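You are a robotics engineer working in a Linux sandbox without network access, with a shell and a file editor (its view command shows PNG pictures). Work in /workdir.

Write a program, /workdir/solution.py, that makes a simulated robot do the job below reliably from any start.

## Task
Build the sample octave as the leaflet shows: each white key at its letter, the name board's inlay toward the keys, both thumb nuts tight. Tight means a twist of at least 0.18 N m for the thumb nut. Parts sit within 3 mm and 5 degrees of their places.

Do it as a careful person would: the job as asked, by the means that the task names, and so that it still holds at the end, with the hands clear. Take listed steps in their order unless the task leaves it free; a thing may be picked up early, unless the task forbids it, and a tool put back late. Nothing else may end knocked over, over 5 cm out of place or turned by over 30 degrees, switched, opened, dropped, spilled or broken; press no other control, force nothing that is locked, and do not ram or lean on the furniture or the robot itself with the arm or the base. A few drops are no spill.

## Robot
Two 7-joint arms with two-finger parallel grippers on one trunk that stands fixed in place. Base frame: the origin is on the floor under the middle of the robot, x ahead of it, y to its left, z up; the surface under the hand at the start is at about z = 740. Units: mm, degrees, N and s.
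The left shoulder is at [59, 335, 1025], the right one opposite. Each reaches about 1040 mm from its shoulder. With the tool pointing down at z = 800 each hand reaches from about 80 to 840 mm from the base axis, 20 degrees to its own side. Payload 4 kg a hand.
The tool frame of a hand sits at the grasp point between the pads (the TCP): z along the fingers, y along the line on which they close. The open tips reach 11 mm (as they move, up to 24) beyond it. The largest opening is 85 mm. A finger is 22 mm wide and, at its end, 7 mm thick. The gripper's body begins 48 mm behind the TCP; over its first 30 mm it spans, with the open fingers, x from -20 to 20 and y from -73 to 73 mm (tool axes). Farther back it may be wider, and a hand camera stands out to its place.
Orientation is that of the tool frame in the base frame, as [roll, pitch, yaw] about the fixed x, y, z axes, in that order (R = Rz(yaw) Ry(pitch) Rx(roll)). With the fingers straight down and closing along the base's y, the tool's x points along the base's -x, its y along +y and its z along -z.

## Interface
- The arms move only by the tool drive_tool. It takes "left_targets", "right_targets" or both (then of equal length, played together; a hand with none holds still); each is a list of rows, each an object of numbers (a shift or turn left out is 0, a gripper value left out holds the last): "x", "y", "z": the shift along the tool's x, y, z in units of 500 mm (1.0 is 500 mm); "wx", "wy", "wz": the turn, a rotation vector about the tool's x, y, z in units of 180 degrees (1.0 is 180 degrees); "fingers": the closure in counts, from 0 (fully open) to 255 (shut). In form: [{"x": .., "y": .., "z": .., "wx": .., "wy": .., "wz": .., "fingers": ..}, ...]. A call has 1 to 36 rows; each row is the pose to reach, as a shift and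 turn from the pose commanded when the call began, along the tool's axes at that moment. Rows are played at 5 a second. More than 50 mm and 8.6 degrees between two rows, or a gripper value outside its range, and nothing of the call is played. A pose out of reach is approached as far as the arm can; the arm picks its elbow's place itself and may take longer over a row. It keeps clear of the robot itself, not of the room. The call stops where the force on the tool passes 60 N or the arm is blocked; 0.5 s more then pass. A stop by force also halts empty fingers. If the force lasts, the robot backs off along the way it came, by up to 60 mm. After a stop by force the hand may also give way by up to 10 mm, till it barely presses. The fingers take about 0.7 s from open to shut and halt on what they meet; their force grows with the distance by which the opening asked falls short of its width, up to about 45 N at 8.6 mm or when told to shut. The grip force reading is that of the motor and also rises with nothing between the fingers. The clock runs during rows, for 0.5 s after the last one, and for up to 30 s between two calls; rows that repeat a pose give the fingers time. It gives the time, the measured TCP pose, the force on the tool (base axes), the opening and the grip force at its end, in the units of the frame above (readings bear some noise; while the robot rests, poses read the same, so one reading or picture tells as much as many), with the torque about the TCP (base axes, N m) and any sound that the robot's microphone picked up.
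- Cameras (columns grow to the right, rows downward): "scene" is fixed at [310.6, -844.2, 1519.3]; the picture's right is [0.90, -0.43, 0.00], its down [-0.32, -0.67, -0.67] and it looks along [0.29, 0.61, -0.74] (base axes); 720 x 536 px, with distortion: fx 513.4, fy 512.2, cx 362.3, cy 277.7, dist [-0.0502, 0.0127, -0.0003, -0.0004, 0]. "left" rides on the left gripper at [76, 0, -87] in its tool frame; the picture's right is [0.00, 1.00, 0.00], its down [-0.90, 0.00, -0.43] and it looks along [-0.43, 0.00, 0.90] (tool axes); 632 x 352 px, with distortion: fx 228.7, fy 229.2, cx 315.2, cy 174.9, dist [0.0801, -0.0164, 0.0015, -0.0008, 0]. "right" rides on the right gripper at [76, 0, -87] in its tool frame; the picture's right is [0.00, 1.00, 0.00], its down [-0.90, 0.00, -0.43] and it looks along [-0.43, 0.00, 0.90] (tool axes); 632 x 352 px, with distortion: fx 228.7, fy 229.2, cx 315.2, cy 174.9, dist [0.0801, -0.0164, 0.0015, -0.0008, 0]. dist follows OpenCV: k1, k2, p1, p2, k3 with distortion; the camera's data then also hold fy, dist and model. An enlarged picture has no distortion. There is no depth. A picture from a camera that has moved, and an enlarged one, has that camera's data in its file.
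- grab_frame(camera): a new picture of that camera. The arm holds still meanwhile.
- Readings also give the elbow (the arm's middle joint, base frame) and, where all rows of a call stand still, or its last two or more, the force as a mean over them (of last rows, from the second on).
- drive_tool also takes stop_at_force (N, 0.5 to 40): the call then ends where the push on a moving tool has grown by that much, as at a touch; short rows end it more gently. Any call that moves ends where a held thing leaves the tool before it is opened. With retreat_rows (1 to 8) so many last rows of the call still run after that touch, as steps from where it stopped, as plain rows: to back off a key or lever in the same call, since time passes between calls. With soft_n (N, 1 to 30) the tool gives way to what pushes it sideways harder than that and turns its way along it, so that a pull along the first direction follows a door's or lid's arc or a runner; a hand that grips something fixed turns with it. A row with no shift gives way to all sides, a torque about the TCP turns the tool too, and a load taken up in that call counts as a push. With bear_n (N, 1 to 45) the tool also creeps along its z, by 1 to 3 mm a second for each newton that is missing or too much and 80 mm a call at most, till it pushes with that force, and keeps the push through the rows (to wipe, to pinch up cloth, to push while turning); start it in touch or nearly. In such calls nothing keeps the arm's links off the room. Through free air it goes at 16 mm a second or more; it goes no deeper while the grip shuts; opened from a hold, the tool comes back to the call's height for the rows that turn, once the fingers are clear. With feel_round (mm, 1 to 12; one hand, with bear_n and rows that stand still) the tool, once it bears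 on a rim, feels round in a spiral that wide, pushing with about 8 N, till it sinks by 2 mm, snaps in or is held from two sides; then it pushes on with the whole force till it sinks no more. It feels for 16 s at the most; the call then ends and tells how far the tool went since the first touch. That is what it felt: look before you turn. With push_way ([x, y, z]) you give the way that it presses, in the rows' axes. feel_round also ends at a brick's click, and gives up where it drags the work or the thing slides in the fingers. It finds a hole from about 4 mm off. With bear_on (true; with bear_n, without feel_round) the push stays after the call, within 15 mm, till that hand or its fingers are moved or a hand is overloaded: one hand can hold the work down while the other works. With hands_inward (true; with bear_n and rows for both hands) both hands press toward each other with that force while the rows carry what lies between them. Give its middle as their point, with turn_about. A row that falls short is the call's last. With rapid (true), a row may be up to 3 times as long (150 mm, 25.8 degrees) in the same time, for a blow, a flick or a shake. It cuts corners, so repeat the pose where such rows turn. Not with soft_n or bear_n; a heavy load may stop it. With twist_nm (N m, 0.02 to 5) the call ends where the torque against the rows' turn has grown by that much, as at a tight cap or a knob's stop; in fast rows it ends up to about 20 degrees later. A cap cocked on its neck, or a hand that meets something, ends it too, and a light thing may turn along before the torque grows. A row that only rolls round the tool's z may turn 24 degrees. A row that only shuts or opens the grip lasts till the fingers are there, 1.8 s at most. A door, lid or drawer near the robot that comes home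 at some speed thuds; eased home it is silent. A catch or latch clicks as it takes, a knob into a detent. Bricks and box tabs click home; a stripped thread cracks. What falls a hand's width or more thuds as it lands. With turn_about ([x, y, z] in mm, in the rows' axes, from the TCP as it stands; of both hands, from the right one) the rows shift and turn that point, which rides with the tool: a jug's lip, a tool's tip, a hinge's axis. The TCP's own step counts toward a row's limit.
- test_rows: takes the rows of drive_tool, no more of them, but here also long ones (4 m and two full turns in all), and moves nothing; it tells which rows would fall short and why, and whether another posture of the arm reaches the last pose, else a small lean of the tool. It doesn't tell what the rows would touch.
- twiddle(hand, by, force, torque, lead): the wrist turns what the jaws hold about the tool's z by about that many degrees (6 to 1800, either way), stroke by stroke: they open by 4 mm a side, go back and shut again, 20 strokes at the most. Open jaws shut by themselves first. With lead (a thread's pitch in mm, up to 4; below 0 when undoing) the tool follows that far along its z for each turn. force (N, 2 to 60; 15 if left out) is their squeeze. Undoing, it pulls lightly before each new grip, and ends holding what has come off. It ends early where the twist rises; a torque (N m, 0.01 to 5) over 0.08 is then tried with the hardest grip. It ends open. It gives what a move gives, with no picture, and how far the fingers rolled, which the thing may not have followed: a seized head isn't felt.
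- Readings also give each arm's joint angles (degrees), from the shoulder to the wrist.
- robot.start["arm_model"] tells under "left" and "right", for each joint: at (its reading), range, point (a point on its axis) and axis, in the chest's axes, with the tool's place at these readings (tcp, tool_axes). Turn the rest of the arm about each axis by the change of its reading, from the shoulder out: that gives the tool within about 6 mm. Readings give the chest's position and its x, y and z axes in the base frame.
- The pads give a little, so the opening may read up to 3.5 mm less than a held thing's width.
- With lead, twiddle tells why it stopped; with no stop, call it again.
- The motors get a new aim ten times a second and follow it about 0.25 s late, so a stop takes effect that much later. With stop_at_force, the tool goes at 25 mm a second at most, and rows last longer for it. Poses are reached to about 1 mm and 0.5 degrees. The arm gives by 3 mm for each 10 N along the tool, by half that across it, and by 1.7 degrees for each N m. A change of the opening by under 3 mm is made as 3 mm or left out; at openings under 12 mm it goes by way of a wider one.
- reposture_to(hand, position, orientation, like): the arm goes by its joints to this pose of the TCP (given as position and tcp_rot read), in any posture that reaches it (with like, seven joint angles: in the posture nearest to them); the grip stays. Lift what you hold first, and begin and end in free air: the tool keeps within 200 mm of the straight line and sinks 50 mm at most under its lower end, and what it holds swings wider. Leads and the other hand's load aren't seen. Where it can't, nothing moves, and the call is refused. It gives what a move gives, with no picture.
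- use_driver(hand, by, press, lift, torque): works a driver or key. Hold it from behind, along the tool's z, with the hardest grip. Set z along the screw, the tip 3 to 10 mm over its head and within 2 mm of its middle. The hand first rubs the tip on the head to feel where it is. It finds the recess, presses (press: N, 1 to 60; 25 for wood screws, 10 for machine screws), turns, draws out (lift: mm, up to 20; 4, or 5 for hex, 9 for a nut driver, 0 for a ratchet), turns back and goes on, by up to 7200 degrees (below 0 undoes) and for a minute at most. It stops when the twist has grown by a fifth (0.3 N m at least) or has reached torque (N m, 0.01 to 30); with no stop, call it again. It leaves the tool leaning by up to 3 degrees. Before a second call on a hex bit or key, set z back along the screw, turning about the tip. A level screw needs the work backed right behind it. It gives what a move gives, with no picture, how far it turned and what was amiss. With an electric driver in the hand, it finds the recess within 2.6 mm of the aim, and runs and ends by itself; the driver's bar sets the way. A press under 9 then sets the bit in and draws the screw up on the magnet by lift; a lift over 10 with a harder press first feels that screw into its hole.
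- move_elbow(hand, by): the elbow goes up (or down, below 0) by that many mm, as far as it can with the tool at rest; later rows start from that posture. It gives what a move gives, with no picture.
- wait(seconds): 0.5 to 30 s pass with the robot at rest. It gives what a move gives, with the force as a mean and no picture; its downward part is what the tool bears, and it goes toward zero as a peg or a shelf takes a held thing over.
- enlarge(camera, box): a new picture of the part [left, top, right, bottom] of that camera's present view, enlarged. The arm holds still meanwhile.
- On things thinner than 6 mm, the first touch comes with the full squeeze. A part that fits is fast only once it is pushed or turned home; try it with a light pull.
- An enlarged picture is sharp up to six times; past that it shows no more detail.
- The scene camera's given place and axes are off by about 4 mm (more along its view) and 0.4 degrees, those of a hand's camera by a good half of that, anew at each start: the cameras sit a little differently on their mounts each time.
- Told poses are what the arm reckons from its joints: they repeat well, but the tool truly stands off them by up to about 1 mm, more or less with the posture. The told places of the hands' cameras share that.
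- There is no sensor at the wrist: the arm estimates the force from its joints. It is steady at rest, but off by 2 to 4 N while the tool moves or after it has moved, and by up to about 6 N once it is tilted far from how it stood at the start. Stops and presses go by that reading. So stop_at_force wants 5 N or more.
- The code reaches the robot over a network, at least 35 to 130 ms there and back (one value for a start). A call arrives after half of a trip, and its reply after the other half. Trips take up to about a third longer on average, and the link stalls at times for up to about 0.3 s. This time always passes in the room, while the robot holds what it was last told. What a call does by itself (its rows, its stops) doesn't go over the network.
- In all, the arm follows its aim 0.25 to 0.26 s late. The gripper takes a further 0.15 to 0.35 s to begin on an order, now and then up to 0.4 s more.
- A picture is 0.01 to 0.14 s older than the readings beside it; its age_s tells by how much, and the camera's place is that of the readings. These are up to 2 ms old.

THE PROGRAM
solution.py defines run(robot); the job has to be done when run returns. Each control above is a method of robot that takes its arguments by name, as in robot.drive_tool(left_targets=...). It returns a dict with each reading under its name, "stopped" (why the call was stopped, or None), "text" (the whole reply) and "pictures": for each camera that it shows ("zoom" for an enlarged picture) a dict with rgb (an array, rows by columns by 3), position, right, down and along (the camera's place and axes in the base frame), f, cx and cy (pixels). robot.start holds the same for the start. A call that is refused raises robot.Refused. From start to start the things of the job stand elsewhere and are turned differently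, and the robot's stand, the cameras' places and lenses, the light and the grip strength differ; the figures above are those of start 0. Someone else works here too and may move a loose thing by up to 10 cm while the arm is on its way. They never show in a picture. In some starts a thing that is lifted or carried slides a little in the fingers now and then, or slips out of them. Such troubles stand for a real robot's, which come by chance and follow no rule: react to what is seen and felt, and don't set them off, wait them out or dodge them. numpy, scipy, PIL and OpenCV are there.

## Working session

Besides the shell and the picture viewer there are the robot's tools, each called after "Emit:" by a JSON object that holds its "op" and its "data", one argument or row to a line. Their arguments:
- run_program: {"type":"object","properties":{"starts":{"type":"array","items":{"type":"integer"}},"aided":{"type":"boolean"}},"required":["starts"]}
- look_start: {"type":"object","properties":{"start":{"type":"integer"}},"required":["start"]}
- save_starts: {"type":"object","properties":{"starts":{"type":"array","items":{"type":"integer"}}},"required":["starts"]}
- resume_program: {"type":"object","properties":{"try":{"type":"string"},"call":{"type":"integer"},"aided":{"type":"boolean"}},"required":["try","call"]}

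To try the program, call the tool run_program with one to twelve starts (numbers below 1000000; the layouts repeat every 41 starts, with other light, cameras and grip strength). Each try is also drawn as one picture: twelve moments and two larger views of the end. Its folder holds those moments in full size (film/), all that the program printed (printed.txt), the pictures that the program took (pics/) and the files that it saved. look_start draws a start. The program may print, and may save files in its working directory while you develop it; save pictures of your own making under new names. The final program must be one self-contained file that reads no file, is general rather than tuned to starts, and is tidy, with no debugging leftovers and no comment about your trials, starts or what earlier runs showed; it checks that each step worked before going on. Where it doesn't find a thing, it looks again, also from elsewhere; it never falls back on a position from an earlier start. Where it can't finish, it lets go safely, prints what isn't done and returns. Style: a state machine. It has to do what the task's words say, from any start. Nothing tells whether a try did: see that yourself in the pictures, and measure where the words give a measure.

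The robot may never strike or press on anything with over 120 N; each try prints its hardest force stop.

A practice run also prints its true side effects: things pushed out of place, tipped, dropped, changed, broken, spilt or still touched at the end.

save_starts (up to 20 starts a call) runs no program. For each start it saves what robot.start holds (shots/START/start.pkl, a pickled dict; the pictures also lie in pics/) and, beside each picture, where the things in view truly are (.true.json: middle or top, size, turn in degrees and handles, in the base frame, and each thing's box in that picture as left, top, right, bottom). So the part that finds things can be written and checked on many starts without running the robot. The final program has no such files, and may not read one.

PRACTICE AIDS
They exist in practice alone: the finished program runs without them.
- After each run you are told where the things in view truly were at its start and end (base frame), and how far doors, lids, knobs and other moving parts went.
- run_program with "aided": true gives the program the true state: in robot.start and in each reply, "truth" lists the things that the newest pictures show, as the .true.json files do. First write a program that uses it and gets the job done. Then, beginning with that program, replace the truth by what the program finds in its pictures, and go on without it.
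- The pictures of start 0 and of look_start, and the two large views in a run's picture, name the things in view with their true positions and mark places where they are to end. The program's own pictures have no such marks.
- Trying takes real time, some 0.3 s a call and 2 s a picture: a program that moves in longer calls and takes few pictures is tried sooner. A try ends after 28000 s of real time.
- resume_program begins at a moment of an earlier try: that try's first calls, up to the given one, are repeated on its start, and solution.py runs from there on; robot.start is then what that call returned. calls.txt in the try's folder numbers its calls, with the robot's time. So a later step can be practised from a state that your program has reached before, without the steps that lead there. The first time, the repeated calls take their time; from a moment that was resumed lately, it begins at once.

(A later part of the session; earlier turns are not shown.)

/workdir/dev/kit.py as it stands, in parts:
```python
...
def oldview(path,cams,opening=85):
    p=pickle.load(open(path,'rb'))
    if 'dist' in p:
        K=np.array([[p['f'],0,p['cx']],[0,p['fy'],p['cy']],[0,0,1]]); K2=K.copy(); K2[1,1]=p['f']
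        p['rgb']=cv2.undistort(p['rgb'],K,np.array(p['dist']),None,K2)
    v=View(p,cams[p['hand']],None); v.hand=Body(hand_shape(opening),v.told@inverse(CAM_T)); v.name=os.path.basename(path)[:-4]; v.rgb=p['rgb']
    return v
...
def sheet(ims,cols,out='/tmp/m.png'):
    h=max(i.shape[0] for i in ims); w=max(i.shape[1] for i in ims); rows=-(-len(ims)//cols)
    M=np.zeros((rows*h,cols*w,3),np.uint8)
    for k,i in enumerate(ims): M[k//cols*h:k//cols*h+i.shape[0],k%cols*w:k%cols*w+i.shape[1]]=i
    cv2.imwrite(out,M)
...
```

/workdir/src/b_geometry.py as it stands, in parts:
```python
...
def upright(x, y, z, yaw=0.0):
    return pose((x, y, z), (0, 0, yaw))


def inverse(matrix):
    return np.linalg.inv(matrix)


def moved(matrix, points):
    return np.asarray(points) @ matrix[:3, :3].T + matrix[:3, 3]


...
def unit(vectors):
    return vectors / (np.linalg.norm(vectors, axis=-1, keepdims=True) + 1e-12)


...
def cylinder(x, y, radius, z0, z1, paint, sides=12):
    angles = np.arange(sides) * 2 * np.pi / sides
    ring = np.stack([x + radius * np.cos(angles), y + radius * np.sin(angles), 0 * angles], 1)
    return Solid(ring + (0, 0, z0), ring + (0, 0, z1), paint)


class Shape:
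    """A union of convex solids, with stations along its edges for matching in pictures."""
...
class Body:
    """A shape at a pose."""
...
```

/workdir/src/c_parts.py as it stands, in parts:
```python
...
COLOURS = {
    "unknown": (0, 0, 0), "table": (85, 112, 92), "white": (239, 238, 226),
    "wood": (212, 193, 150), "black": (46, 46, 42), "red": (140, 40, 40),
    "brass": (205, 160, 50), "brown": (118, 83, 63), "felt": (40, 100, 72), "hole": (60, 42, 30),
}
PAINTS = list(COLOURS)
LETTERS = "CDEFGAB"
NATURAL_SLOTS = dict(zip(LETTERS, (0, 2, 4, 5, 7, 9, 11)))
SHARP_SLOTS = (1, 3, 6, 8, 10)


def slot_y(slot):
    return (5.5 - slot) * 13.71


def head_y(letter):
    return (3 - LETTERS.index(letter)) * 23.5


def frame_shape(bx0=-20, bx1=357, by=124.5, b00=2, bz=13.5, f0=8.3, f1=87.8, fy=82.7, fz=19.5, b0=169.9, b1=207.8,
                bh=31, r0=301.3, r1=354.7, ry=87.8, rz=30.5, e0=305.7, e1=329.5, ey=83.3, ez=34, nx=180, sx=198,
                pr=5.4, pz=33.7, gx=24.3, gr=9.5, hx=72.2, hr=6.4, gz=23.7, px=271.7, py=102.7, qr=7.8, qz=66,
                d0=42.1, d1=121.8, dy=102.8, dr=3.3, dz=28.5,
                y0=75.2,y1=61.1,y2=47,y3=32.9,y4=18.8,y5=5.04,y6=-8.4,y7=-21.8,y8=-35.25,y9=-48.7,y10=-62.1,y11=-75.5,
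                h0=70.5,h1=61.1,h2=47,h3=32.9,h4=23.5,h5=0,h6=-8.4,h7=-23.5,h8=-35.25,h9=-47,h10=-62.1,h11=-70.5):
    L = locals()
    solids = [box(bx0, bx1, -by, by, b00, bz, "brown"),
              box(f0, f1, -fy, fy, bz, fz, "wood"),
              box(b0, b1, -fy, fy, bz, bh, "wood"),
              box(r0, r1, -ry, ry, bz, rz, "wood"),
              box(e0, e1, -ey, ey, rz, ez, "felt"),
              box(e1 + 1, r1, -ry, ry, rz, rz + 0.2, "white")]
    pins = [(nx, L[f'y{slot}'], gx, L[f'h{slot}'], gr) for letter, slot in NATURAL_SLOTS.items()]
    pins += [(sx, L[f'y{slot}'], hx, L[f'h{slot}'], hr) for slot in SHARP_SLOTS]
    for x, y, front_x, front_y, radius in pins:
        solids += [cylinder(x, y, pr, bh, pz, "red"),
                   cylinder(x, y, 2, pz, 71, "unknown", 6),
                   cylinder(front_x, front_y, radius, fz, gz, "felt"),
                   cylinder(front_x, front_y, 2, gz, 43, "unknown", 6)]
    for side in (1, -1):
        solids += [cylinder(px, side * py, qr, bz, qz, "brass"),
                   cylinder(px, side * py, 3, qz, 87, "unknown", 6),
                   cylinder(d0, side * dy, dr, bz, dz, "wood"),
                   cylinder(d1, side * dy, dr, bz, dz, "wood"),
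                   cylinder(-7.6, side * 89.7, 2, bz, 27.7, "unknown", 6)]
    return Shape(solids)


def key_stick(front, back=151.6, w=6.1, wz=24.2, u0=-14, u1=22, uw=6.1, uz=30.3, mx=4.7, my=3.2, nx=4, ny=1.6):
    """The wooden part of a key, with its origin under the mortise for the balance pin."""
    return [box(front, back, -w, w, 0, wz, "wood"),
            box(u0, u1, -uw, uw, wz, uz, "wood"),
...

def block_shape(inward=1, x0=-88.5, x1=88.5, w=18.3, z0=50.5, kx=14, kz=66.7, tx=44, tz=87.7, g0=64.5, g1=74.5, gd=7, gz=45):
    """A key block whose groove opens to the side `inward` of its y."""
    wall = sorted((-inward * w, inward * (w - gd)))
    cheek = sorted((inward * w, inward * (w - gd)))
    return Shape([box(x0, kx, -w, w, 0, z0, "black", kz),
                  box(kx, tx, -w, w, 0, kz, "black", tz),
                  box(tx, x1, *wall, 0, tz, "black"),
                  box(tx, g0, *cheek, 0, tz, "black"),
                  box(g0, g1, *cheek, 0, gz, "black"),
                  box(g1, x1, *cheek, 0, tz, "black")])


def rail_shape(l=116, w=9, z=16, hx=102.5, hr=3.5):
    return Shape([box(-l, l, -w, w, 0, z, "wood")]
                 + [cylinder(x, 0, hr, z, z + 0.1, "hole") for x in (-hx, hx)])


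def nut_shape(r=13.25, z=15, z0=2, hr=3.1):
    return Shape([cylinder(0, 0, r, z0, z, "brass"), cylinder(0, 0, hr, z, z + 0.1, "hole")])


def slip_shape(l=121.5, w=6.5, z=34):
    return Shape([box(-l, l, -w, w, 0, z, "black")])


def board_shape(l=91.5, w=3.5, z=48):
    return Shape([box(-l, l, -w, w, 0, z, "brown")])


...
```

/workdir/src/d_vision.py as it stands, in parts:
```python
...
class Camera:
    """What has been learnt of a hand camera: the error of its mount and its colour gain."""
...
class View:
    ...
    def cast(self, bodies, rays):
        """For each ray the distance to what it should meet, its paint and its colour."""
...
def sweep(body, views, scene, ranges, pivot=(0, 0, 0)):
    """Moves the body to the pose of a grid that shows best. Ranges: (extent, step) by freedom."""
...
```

View /tmp/m.png

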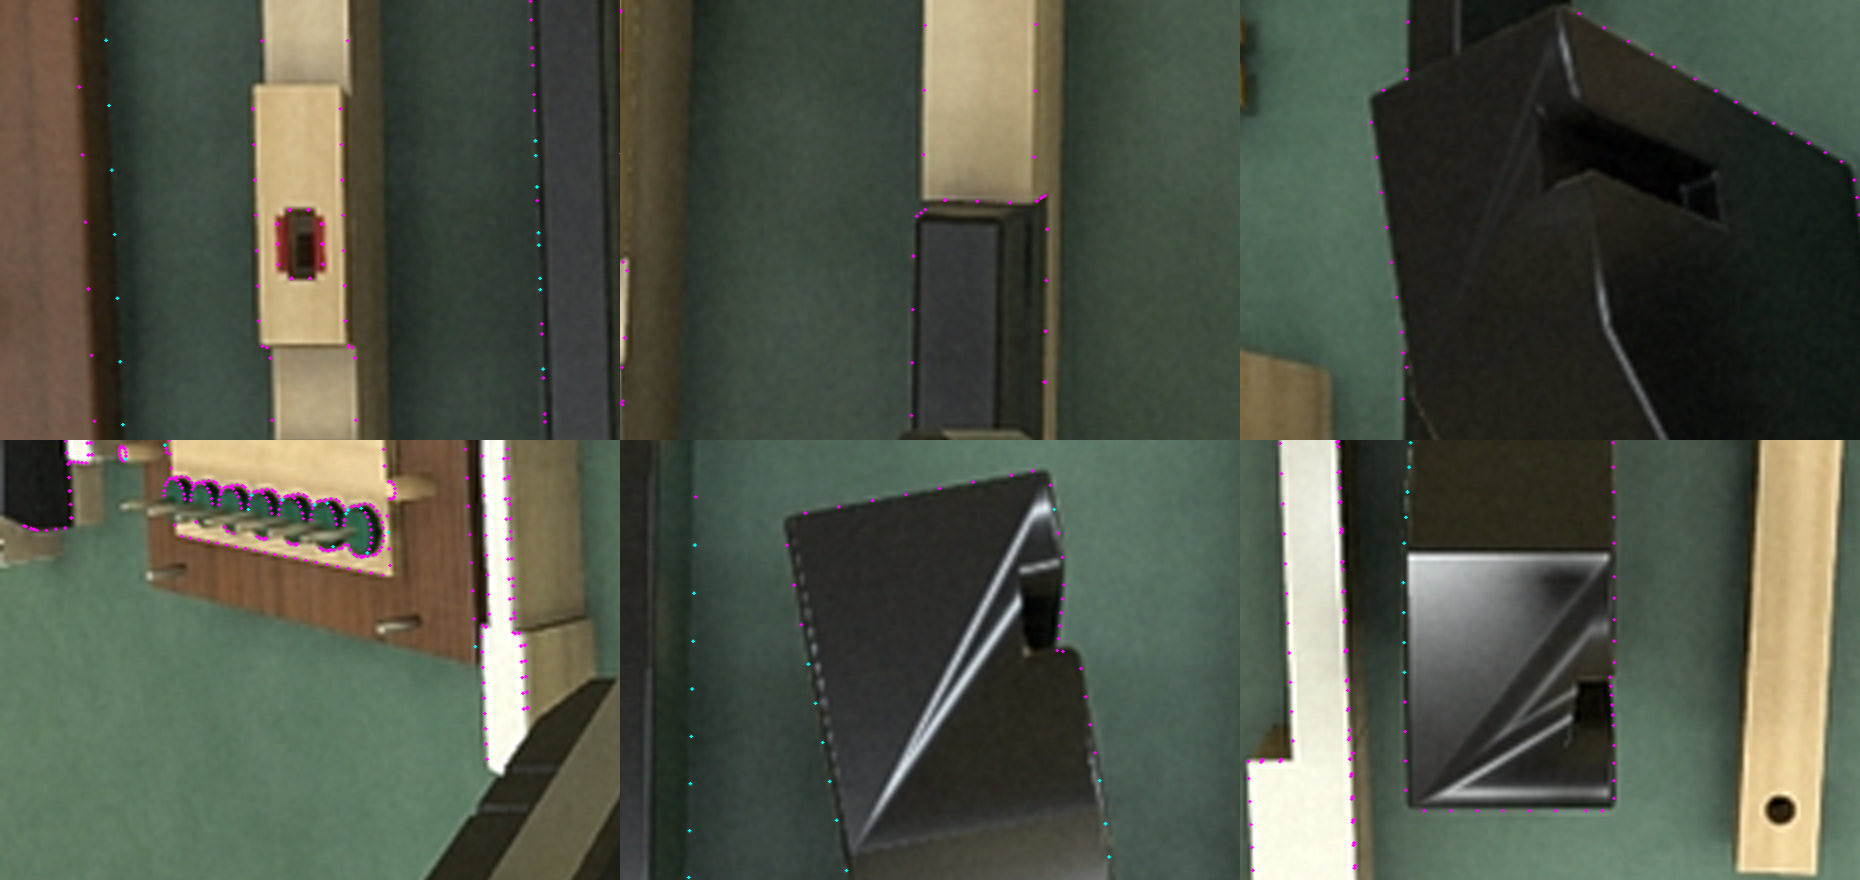

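```bash
cd /workdir && python3 - <<'EOF'
s=open('src/c_parts.py').read()
a=s.index('def slot_y'); b=s.index('def block_shape')
s=s[:a]+'''def slot_y(slot):
    """Five key tails share the width of C to E, seven that of F to B."""
    if slot < 5:
        return 3.5 * HEAD_PITCH - (slot + 0.5) * 3 * HEAD_PITCH / 5
    return 0.5 * HEAD_PITCH - (slot - 4.5) * 4 * HEAD_PITCH / 7


def head_y(letter):
    return (3 - LETTERS.index(letter)) * HEAD_PITCH


def frame_shape():
    solids = [box(-19.6, 356.6, -124.3, 124.3, 2, DECK, "brown"),
              box(8.3, 87.8, -82.7, 82.7, DECK, 19.7, "wood"),
              box(169.9, 207.8, -82.7, 82.7, DECK, 31.5, "wood"),
              box(301.3, 354.7, -87.8, 87.8, DECK, 30.7, "wood"),
              box(305.7, 329.5, -83.3, 83.3, 30.7, KEY_SEAT, "felt"),
              box(330.5, 354.7, -87.8, 87.8, 30.7, 30.9, "white")]
    pins = [(NATURAL_PIN, slot_y(slot), 24.2, head_y(letter), 9.5) for letter, slot in NATURAL_SLOTS.items()]
    pins += [(SHARP_PIN, slot_y(slot), 72.2, slot_y(slot), 6.4) for slot in SHARP_SLOTS]
    for x, y, front_x, front_y, radius in pins:
        solids += [cylinder(x, y, 5.4, 31.5, KEY_SEAT, "red"),
                   cylinder(x, y, 2, KEY_SEAT, 71.5, "unknown", 6),
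                   cylinder(front_x, front_y, radius, 19.7, 23.8, "felt"),
                   cylinder(front_x, front_y, 2, 23.8, 44, "unknown", 6)]
    for side in (1, -1):
        solids += [cylinder(POST_X, side * FLANK_Y, 7.8, DECK, POST_TOP, "brass"),
                   cylinder(POST_X, side * FLANK_Y, 3, POST_TOP, STUD_TOP, "unknown", 6),
                   cylinder(42, side * FLANK_Y, 3.4, DECK, 28.7, "wood"),
                   cylinder(122, side * FLANK_Y, 3.4, DECK, 28.7, "wood"),
                   cylinder(SLIP_X, side * 89.7, 2, DECK, 28.7, "unknown", 6)]
    return Shape(solids)


def key_stick(front, back):
    """The wooden part of a key, whose origin lies under the mortise for the balance pin."""
    return [box(front, back, -6.1, 6.1, 0, 24.2, "wood"),
            box(-14, 22, -6.1, 6.1, 24.2, 30.3, "wood"),
            box(-4.7, 4.7, -3.2, 3.2, 30.3, 30.4, "red")]


def natural_shape(head=0.0):
    """A white key whose head lies `head` to the left of its tail."""
    return Shape(key_stick(-129, 151.7) + [
        box(-176, -129, head - 11.2, head + 11.2, 0, 24.2, "wood"),
        box(-177.7, -129, head - 11.2, head + 11.2, 24.2, 25.7, "white"),
        box(-129, -28.1, -6.1, 6.1, 24.2, 25.7, "white")])


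def sharp_shape():
    return Shape(key_stick(-47, 133.8) + [
        box(-144.1, -47, -6.1, 6.1, 0, 11.6, "wood"),
        box(-144.1, -47, -6.1, 6.1, 11.6, 24.2, "black"),
        box(-144.1, -48, -5.5, 5.5, 24.2, 37, "black", taper=(7.2, 0.9))])


'''+s[b:]
s=s.replace("SHARP_SLOTS = (1, 3, 6, 8, 10)\n","""SHARP_SLOTS = (1, 3, 6, 8, 10)
HEAD_PITCH = 23.5
DECK, KEY_SEAT, POST_TOP, STUD_TOP = 14.0, 34.0, 66.0, 87.0
SLIP_X, NATURAL_PIN, SHARP_PIN, POST_X, FLANK_Y = -7.6, 180.0, 198.0, 271.8, 102.8
""")
open('src/c_parts.py','w').write(s)
EOF
cat > src/e_chart.py <<'EOF'


# ----------------------------------------------------------------------------------- finding

def tint(colours):
    """Colours as two hues and a brightness, on scales that suit the changes of the light."""
    red, green, blue = np.moveaxis(np.log(np.asarray(colours, np.float32) + 12), -1, 0)
    return np.stack([(red - green) / 0.085, (blue - green) / 0.13, (red + green + blue) / 1.0], -1)


def paint_shares(view):
    """For each paint, how likely each pixel is to show it."""
    samples = [(paint, COLOURS[paint]) for paint in ("table", "white", "wood", "black", "brass", "brown", "felt")]
    samples += [("table", (50, 68, 55)), ("black", (20, 22, 20)), ("brass", (255, 240, 120)),
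                ("brass", (150, 105, 25)), ("brown", (65, 42, 32)), ("hole", (80, 72, 48))]
    tints = tint(view.image / view.camera.gain)
    likely = dict.fromkeys(PAINTS, 0)
    for paint, colour in samples:
        likely[paint] = np.maximum(likely[paint], np.exp(-0.5 * ((tints - tint(colour)) ** 2).sum(-1)))
    total = sum(likely.values()) + 0.01
    return {paint: np.float32(value / total) for paint, value in likely.items()}


def colour_gain(views):
    """The cast of a camera, from the green of the table in its views."""
    pixels = np.vstack([view.image[::4, ::4].reshape(-1, 3) for view in views])
    green = pixels[(pixels[:, 1] > 1.08 * pixels[:, [0, 2]].max(1)) & (pixels[:, 1] > 40)]
    return np.median(green, 0) / COLOURS["table"] if len(green) > 500 else np.ones(3)


@lru_cache(maxsize=None)
def stencil(shape):
    """Points on a shape's top with their paint and height, and points on the table round it."""
    low, high = shape.low.min(0), shape.high.max(0)
    spots = np.random.default_rng(0).uniform(low - 8, high + 8, (4000, 3)) * (1, 1, 0)
    eye = np.array([0, 0, 1e5])
    distance, paint, _ = shape.cast(eye, unit(spots - eye))
    outside = np.maximum(shape.low[:, :2] - spots[:, None, :2], spots[:, None, :2] - shape.high[:, :2]).max(2).min(1)
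    groups = [[("table", 0, spot) for spot in spots[(outside > 3) & (outside < 8), :2][:200]]]
    for index in np.unique(paint[paint > 0]):
        on = np.flatnonzero(paint == index)
        if len(on) > 0.06 * np.count_nonzero(paint):
            groups.append([(PAINTS[index], 8 * round((eye[2] - distance[k]) / 8), spots[k, :2]) for k in on[:200]])
    return groups


class Chart:
    """The table seen from above, pieced together from views, in square cells."""

    CELL = 2.0
    CORNER = np.array([0.0, -1100.0])
    SIZE = (650, 1100)

    def __init__(self, views):
        self.views, self.shares, self.weights, self.layers = views, [], [], {}
        for view in views:
            rows, columns = view.image.shape[:2]
            pixels = np.stack(np.meshgrid(np.arange(2, columns, 4.0), np.arange(2, rows, 4.0)), -1)
            rays = view.rays(pixels.reshape(-1, 2))
            weight = np.maximum(-rays[:, 2], 0) ** 10 * (view.cast([], rays)[1] > 0)
            weight = cv2.erode(np.float32(weight).reshape(pixels.shape[:2]), np.ones((5, 5)))
            self.weights.append(cv2.resize(weight, (columns, rows)))
            self.shares.append(paint_shares(view))
        self.taken = np.zeros(self.SIZE, np.uint8)

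    def cells(self, points):
        return np.clip(np.rint((points - self.CORNER) / self.CELL).astype(int), 0, np.array(self.SIZE) - 1)

    def layer(self, paint, height):
        """How surely each cell shows that paint at that height; the table counts if any view shows it."""
        if (paint, height) not in self.layers:
            shown, weights = [], []
            for view, shares, weight in zip(self.views, self.shares, self.weights):
                plane = np.array([[0, self.CELL, self.CORNER[0]], [self.CELL, 0, self.CORNER[1]],
                                  [0, 0, TABLE + height], [0, 0, 1]])
                lens = np.array([[view.focal, 0, view.centre[0]], [0, view.focal, view.centre[1]], [0, 0, 1]])
                warp = lens @ inverse(view.pose)[:3] @ plane
                for image, results in ((shares[paint], shown), (weight, weights)):
                    results.append(cv2.warpPerspective(image, warp, self.SIZE[::-1],
                                                       flags=cv2.INTER_LINEAR | cv2.WARP_INVERSE_MAP))
            shown, weights = np.array(shown), np.array(weights)
            if paint == "table":
                self.layers[paint, height] = (shown * (weights > 1e-4)).max(0)
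            else:
                self.layers[paint, height] = (shown * weights).sum(0) / (weights.sum(0) + 1e-6)
        return self.layers[paint, height]

    def take(self, body):
        """Marks the cells under a known body, so that nothing else is found there."""
        for solid in body.shape.solids:
            corners = self.cells(moved(body.pose, np.vstack([solid.lower, solid.upper]))[:, :2])
            cv2.fillConvexPoly(self.taken, cv2.convexHull(np.int32(corners[:, ::-1])), 1)

    def scores(self, shape, spots, yaw, count):
        """How well the shape, turned by yaw, fits at each of the spots, by `count` points of each kind."""
        axes, start = upright(0, 0, 0, yaw)[:2, :2], self.cells(spots) @ (self.SIZE[1], 1)
        bare, free, means = self.layer("table", 0).ravel(), 1 - self.taken.ravel(), []
        for group in stencil(shape):
            total = 0
            for paint, height, point in group[:count]:
                cell = start + np.rint(axes @ point / self.CELL).astype(int) @ (self.SIZE[1], 1)
                value = self.layer(paint, height).take(cell, mode="clip")
                if paint != "table":
                    value = (0.2 + 0.8 * value) * (1 - bare.take(cell, mode="clip")) * free.take(cell, mode="clip")
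                total = total + value
            means.append(total / len(group[:count]))
        return np.prod(means, 0) ** (1 / len(means))

    def candidates(self, shape, count, near=None, within=np.inf):
        """The best few places for an upright shape, as (score, pose), no two on the same spot."""
        size = shape.high.max(0) - shape.low.min(0)
        stride = int(np.clip(size[1] / 12, 2, 4))
        paint, height, centre = min((point for group in stencil(shape)[1:] for point in group),
                                    key=lambda point: np.linalg.norm(point[2]))
        likely = cv2.dilate(self.layer(paint, height), np.ones((3, 3))) * (1 - self.taken)
        spots = np.argwhere(likely[::stride, ::stride] > 0.25) * stride * self.CELL + self.CORNER
        if near is not None:
            spots = spots[np.linalg.norm(spots - near[:2], axis=1) < within]
        if not len(spots):
            return []
        step = 360 / round(size[0] / 2) if size[0] > 1.2 * size[1] else 360
        yaws = np.arange(0, 360, step)
        rough = np.array([self.scores(shape, spots, yaw, 16) for yaw in yaws])
        best, found = rough.max(0), []
        while len(found) < count and best.max() > 0.2:
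            spot, yaw = spots[best.argmax()], yaws[rough[:, best.argmax()].argmax()]
            axes = upright(0, 0, 0, yaw)[:2, :2]
            around = np.mgrid[-size[0] / 8 - 2:size[0] / 8 + 3:2, -4:5:2].reshape(2, -1).T @ axes.T + spot
            turns = yaw + np.array([0, -0.5, 0.5, -1, 1]) * min(step, 4)
            fine = np.array([self.scores(shape, around, turn, 200) for turn in turns])
            turn, place = np.unravel_index(fine.argmax(), fine.shape)
            cell = self.cells(around[place]) * self.CELL + self.CORNER
            found.append((float(fine.max()), upright(*cell, TABLE, turns[turn])))
            best[(abs((spots - spot) @ axes) < size[:2] / 2 + (0, 6)).all(1)] = 0
        return sorted(found, key=lambda item: -item[0])
EOF
cat > dev/t3.py <<'EOF'
exec(open('/workdir/dev/kit.py').read())
ims=[]
for st in map(int,sys.argv[1:]):
    cams={h:Camera() for h in HANDS}
    V=[oldview(f,cams) for f in sorted(glob.glob(f'runs/009_start{st}/s??.pkl'))]
    for h in HANDS: cams[h].gain=colour_gain([v for v in V if v.camera is cams[h]])
    print('start',st,[cams[h].gain for h in HANDS])
    t=time.time(); ch=Chart(V); sc=[]
    for nm,sh,n in(('frame',frame_shape(),1),('nat',natural_shape(),7),('sharp',sharp_shape(),5),('block',block_shape(),2),('slip',slip_shape(),1),('rail',rail_shape(),1),('board',board_shape(),1),('nut',nut_shape(),2)):
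        c=ch.candidates(sh,n+3); out=[]
        for k,(s,P) in enumerate(c):
            b=Body(sh,P)
            if k<n: ch.take(b); sc.append(b)
        print(nm,[round(s,2) for s,_ in c],round(time.time()-t,1))
    im=np.dstack([ch.layer('black',40)*.6+ch.layer('white',24),ch.layer('table',0)*.5+ch.layer('white',24)+ch.layer('wood',24)*.8+ch.layer('brass',16),ch.layer('white',24)+ch.layer('wood',24)+ch.layer('brown',16)*.7+ch.layer('brass',16)])
    im=np.uint8(np.clip(im,0,1)*255).copy()
    for b in sc:
        lo,hi=b.shape.low.min(0),b.shape.high.max(0)
        q=ch.cells(moved(b.pose,[[lo[0],lo[1],0],[hi[0],lo[1],0],[hi[0],hi[1],0],[lo[0],hi[1],0]])[:,:2])
        cv2.polylines(im,[np.int32(q[:,::-1])],True,(255,0,255),1)
    ims.append(im[150:540,130:1000][::-1,::-1])
sheet(ims,2)
EOF
python3 dev/t3.py 0 3 5 8 16
```

```text
start 0 [array([0.97, 0.95, 0.97]), array([1.1 , 1.06, 1.06])]
frame [0.7, 0.39, 0.36, 0.34] 3.4
nat [0.81, 0.8, 0.8, 0.78, 0.77, 0.75, 0.72, 0.67, 0.56, 0.54] 4.5
sharp [0.77, 0.76, 0.69, 0.66, 0.58, 0.44, 0.42, 0.37] 5.8
block [0.58, 0.43, 0.41, 0.4, 0.37] 7.0
slip [0.66, 0.49, 0.43, 0.43] 7.2
rail [0.86, 0.73, 0.65, 0.59] 7.5
board [0.55, 0.51, 0.42, 0.36] 7.9
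nut [0.93, 0.86, 0.62, 0.53, 0.52] 8.1
start 3 [array([1.1 , 1.03, 1.03]), array([1.07, 0.99, 0.98])]
frame [0.65, 0.36, 0.35, 0.28] 3.1
nat [0.83, 0.82, 0.81, 0.81, 0.8, 0.79, 0.79, 0.61, 0.56, 0.54] 4.2
sharp [0.78, 0.76, 0.7, 0.69, 0.58, 0.52, 0.44, 0.38] 5.2
block [0.83, 0.53, 0.46, 0.46, 0.38] 6.2
slip [0.62, 0.59, 0.53, 0.39] 6.4
rail [0.85, 0.77, 0.68, 0.46] 6.7
board [0.57, 0.55, 0.44, 0.39] 7.0
nut [0.89, 0.57, 0.56, 0.54, 0.51] 7.2
start 5 [array([0.93, 0.9 , 0.95]), array([0.91, 0.87, 0.88])]
frame [0.65, 0.37, 0.37, 0.31] 3.7
nat [0.82, 0.82, 0.81, 0.81, 0.79, 0.79, 0.78, 0.61, 0.58, 0.48] 5.0
sharp [0.78, 0.74, 0.72, 0.7, 0.7, 0.46, 0.41, 0.4] 6.1
block [0.78, 0.61, 0.44, 0.44, 0.43] 7.2
slip [0.6, 0.48, 0.45, 0.38] 7.4
rail [0.88, 0.76, 0.67, 0.46] 7.7
board [0.56, 0.51, 0.46, 0.45] 8.0
nut [0.92, 0.86, 0.57, 0.55, 0.55] 8.2
start 8 [array([0.97, 0.9 , 0.88]), array([1.06, 0.99, 0.97])]
frame [0.66, 0.39, 0.38, 0.37] 3.9
nat [0.76, 0.76, 0.76, 0.75, 0.74, 0.73, 0.71, 0.56, 0.56, 0.4] 5.5
sharp [0.7, 0.69, 0.67, 0.67, 0.61, 0.5, 0.41, 0.38] 7.2
block [0.49, 0.44, 0.42, 0.4, 0.37] 8.9
slip [0.48, 0.45, 0.43, 0.42] 9.4
rail [0.84, 0.71, 0.64, 0.58] 9.8
board [0.55, 0.52, 0.51, 0.4] 10.3
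nut [0.89, 0.87, 0.58, 0.54, 0.52] 10.8
start 16 [array([0.94, 0.85, 0.83]), array([0.87, 0.81, 0.78])]
frame [0.64, 0.36, 0.36, 0.3] 3.8
nat [0.84, 0.84, 0.81, 0.76, 0.75, 0.71, 0.65, 0.6, 0.56, 0.48] 5.0
sharp [0.78, 0.76, 0.72, 0.71, 0.57, 0.51, 0.46, 0.46] 6.2
block [0.74, 0.6, 0.6, 0.47, 0.41] 7.4
slip [0.6, 0.59, 0.54, 0.5] 7.8
rail [0.83, 0.69, 0.56, 0.43] 8.1
board [0.49, 0.34, 0.34, 0.33] 8.5
nut [0.78, 0.63, 0.56, 0.51, 0.5] 8.8
```

View /tmp/m.png

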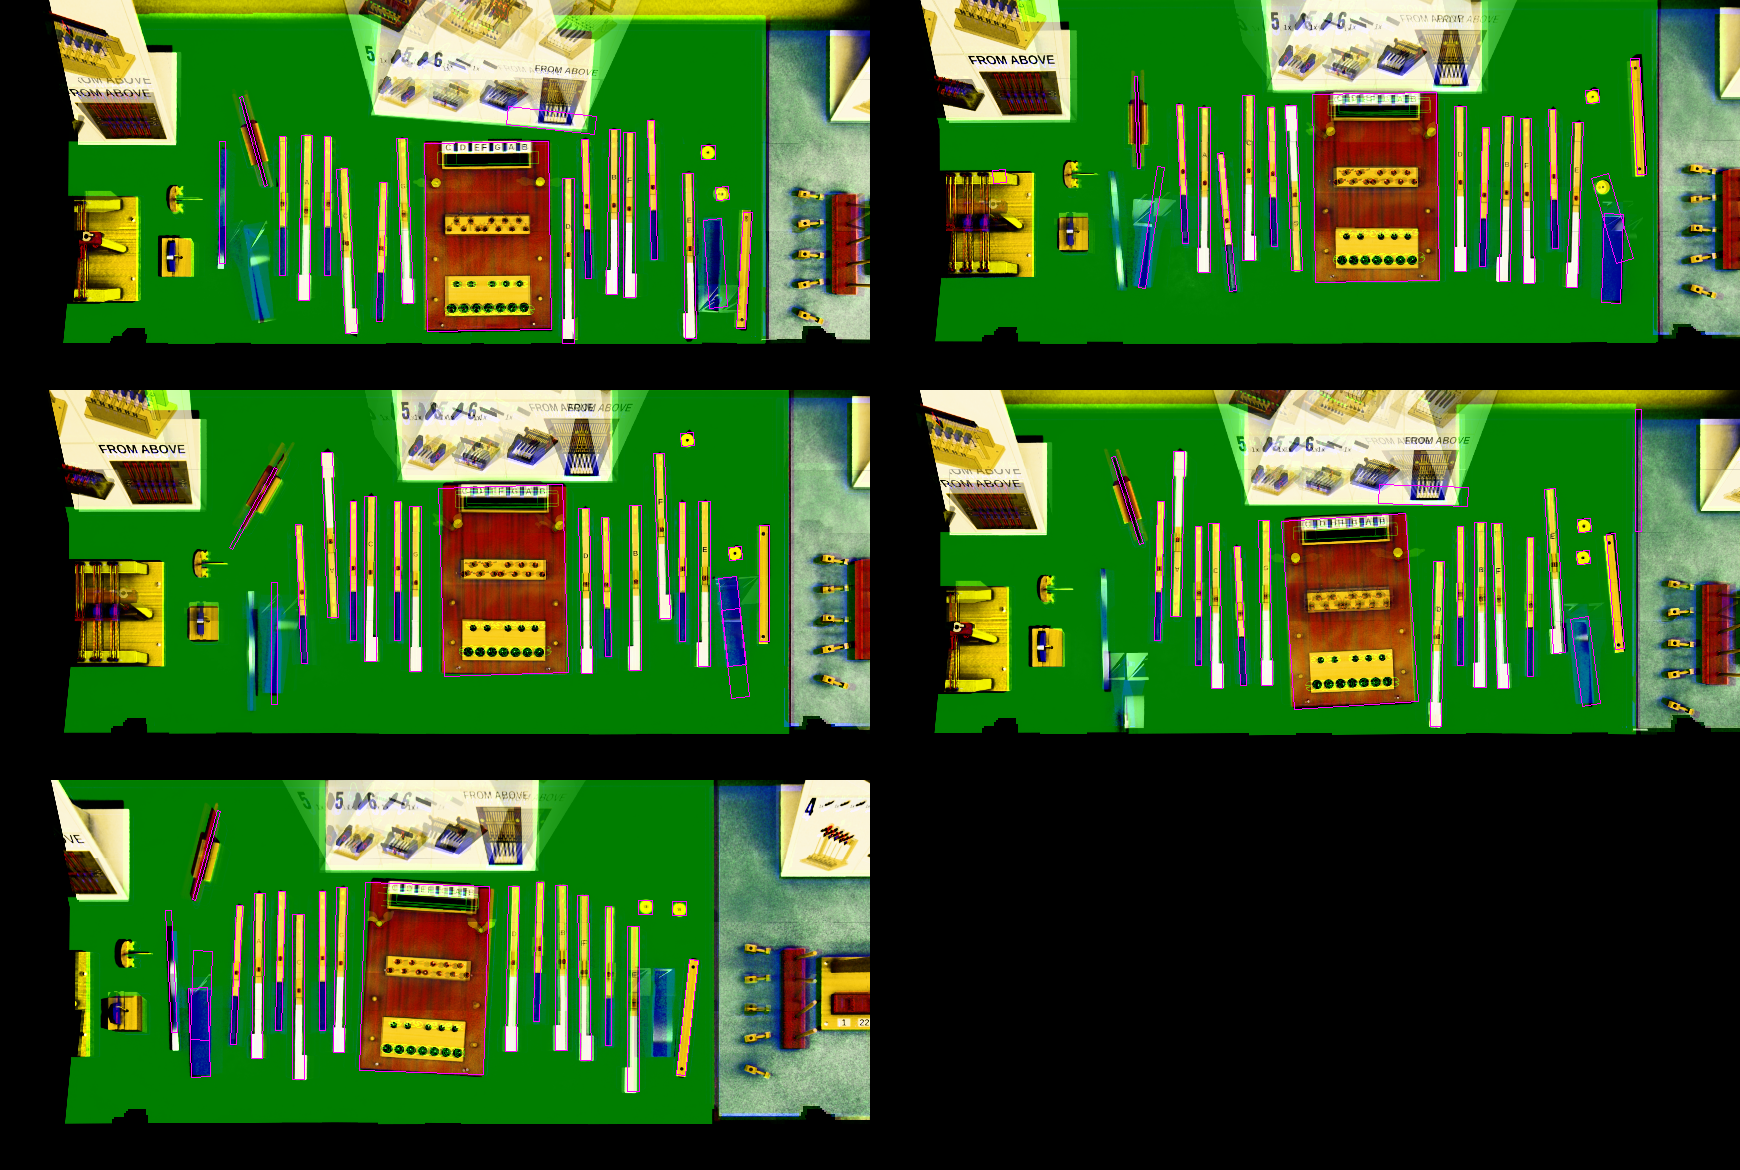

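```bash
cd /workdir && python3 - <<'EOF'
s=open('src/e_chart.py').read()
a=s.index('    samples += ['); b=s.index('    tints = tint')
s=s[:a]+'''    samples += [("table", (60, 80, 65)), ("black", (18, 20, 18)), ("black", (24, 37, 30)),
                ("black", (40, 38, 26)), ("black", (85, 85, 88)), ("black", (140, 140, 148)),
                ("brass", (255, 240, 120)), ("brass", (150, 105, 25)), ("brown", (65, 42, 32)),
                ("hole", (85, 76, 50))]
'''+s[b:]
s=s.replace("(red + green + blue) / 1.0]","(red + green + blue) / 0.8]")
open('src/e_chart.py','w').write(s)
s=open('dev/t3.py').read()
s=s.replace('''        for k,(s,P) in enumerate(c):
            b=Body(sh,P)
            if k<n: ch.take(b); sc.append(b)
        print(nm,[round(s,2) for s,_ in c],round(time.time()-t,1))''','''        for k,(s,P) in enumerate(c):
            best=None
            for flip in((0,180) if nm=='block' else (0,)):
                b=Body(sh,P@upright(0,0,0,flip))
                sweep(b,V,sc,{0:(12,2),1:(4,2),5:(2,1)}); q=fit([b],V,sc,(5,5,.01,.001,.001,2))
                if best is None or q>best[1]: best=(s,q,b)
            out.append(best)
        out.sort(key=lambda o:-o[0]*o[1])
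        for s,q,b in out[:n]: ch.take(b); sc.append(b)
        print(nm,' '.join(f'{s:.2f}/{q:.2f}'+(' |' if k==n-1 else '') for k,(s,q,b) in enumerate(out)),round(time.time()-t,1))''')
s=s.replace("sheet(ims,2)","sheet(ims,2)").replace("    ims.append","    pickle.dump([b.pose for b in sc],open(f'/tmp/det{st}.pkl','wb'))\n    ims.append")
open('dev/t3.py','w').write(s)
EOF
python3 dev/t3.py 0 3 5 8 16
```

```text
start 0 [array([0.97, 0.95, 0.97]), array([1.1 , 1.06, 1.06])]
frame 0.71/0.66 | 0.36/0.06 0.38/0.05 0.34/0.05 5.3
nat 0.74/0.93 0.71/0.76 0.76/0.54 0.75/0.54 0.79/0.48 0.73/0.47 0.70/0.48 | 0.62/0.22 0.51/0.17 0.54/0.11 7.3
sharp 0.79/0.90 0.76/0.60 0.74/0.60 0.71/0.59 0.60/0.67 | 0.48/0.14 0.40/0.09 0.41/0.07 9.5
block 0.80/0.46 0.66/0.45 | 0.54/0.49 0.56/0.44 0.54/0.44 11.8
slip 0.83/0.43 | 0.65/0.48 0.65/0.44 0.65/0.43 12.6
rail 0.85/0.74 | 0.66/0.33 0.72/0.30 0.59/0.13 13.1
board 0.54/0.48 | 0.51/0.22 0.40/0.17 0.35/0.04 13.8
nut 0.92/0.93 0.86/0.70 | 0.61/0.90 0.52/0.09 0.50/0.08 14.5
start 3 [array([1.1 , 1.03, 1.03]), array([1.07, 0.99, 0.98])]
frame 0.66/0.63 | 0.35/0.05 0.35/0.05 0.28/0.05 4.8
nat 0.79/0.92 0.74/0.63 0.77/0.60 0.77/0.59 0.77/0.59 0.76/0.44 0.75/0.43 | 0.57/0.17 0.52/0.18 0.51/0.11 6.9
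sharp 0.78/0.81 0.80/0.69 0.72/0.60 0.67/0.64 0.74/0.45 | 0.45/0.12 0.47/0.08 0.42/0.05 9.1
block 0.83/0.53 0.71/0.36 | 0.60/0.35 0.60/0.33 0.65/0.28 11.4
slip 0.72/0.50 | 0.65/0.38 0.66/0.34 0.65/0.30 12.2
rail 0.86/0.58 | 0.68/0.33 0.77/0.23 0.49/0.08 12.8
board 0.57/0.66 | 0.54/0.31 0.38/0.13 0.32/0.08 13.6
nut 0.88/0.70 0.88/0.67 | 0.54/0.25 0.56/0.23 0.52/0.23 14.3
start 5 [array([0.93, 0.9 , 0.95]), array([0.91, 0.87, 0.88])]
frame 0.70/0.69 | 0.36/0.06 0.36/0.05 0.31/0.05 5.1
nat 0.79/0.99 0.80/0.82 0.80/0.80 0.76/0.81 0.78/0.68 0.76/0.64 0.77/0.57 | 0.58/0.27 0.55/0.16 0.51/0.16 7.1
sharp 0.79/0.92 0.77/0.94 0.75/0.84 0.75/0.83 0.72/0.62 | 0.47/0.14 0.43/0.04 0.43/0.02 9.5
block 0.90/0.73 0.75/0.47 | 0.50/0.42 0.55/0.34 0.55/0.23 12.1
slip 0.73/0.61 | 0.66/0.43 0.66/0.37 0.66/0.34 13.1
rail 0.88/0.88 | 0.67/0.34 0.76/0.30 0.46/0.05 13.8
board 0.56/0.60 | 0.54/0.39 0.45/0.38 0.44/0.12 14.5
nut 0.91/0.93 0.87/0.89 | 0.53/0.30 0.55/0.28 0.53/0.19 15.2
start 8 [array([0.97, 0.9 , 0.88]), array([1.06, 0.99, 0.97])]
frame 0.67/0.56 | 0.39/0.08 0.38/0.08 0.37/0.07 6.3
nat 0.73/0.64 0.73/0.61 0.74/0.57 0.72/0.54 0.71/0.54 0.71/0.53 0.69/0.36 | 0.51/0.20 0.52/0.16 0.45/0.09 9.2
sharp 0.75/0.92 0.69/0.77 0.72/0.71 0.73/0.57 0.64/0.46 | 0.52/0.15 0.54/0.10 0.44/0.06 11.9
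block 0.77/0.41 0.60/0.29 | 0.53/0.29 0.53/0.28 0.54/0.20 15.1
slip 0.75/0.57 | 0.62/0.24 0.65/0.22 0.53/0.26 16.3
rail 0.84/0.59 | 0.71/0.33 0.65/0.31 0.58/0.11 17.2
board 0.54/0.39 | 0.51/0.26 0.50/0.22 0.39/0.18 18.2
nut 0.89/0.65 0.87/0.64 | 0.58/0.65 0.52/0.11 0.51/0.07 19.2
start 16 [array([0.94, 0.85, 0.83]), array([0.87, 0.81, 0.78])]
frame 0.65/0.62 | 0.36/0.07 0.35/0.06 0.30/0.04 6.3
nat 0.82/0.73 0.82/0.66 0.69/0.70 0.78/0.51 0.73/0.43 0.74/0.41 0.62/0.24 | 0.56/0.18 0.55/0.15 0.44/0.15 9.1
sharp 0.78/0.73 0.76/0.74 0.78/0.55 0.71/0.55 0.61/0.31 | 0.49/0.22 0.49/0.08 0.50/0.06 11.4
block 0.81/0.50 0.77/0.44 | 0.54/0.14 0.52/0.14 0.55/0.07 14.0
slip 0.64/0.50 | 0.63/0.38 0.62/0.37 0.63/0.34 14.8
rail 0.84/0.38 | 0.57/0.40 0.69/0.27 0.44/0.08 15.4
board 0.49/0.53 | 0.33/0.15 0.33/0.11 0.26/0.07 16.0
nut 0.78/0.37 0.70/0.33 | 0.56/0.36 0.50/0.21 0.51/0.17 16.6
```

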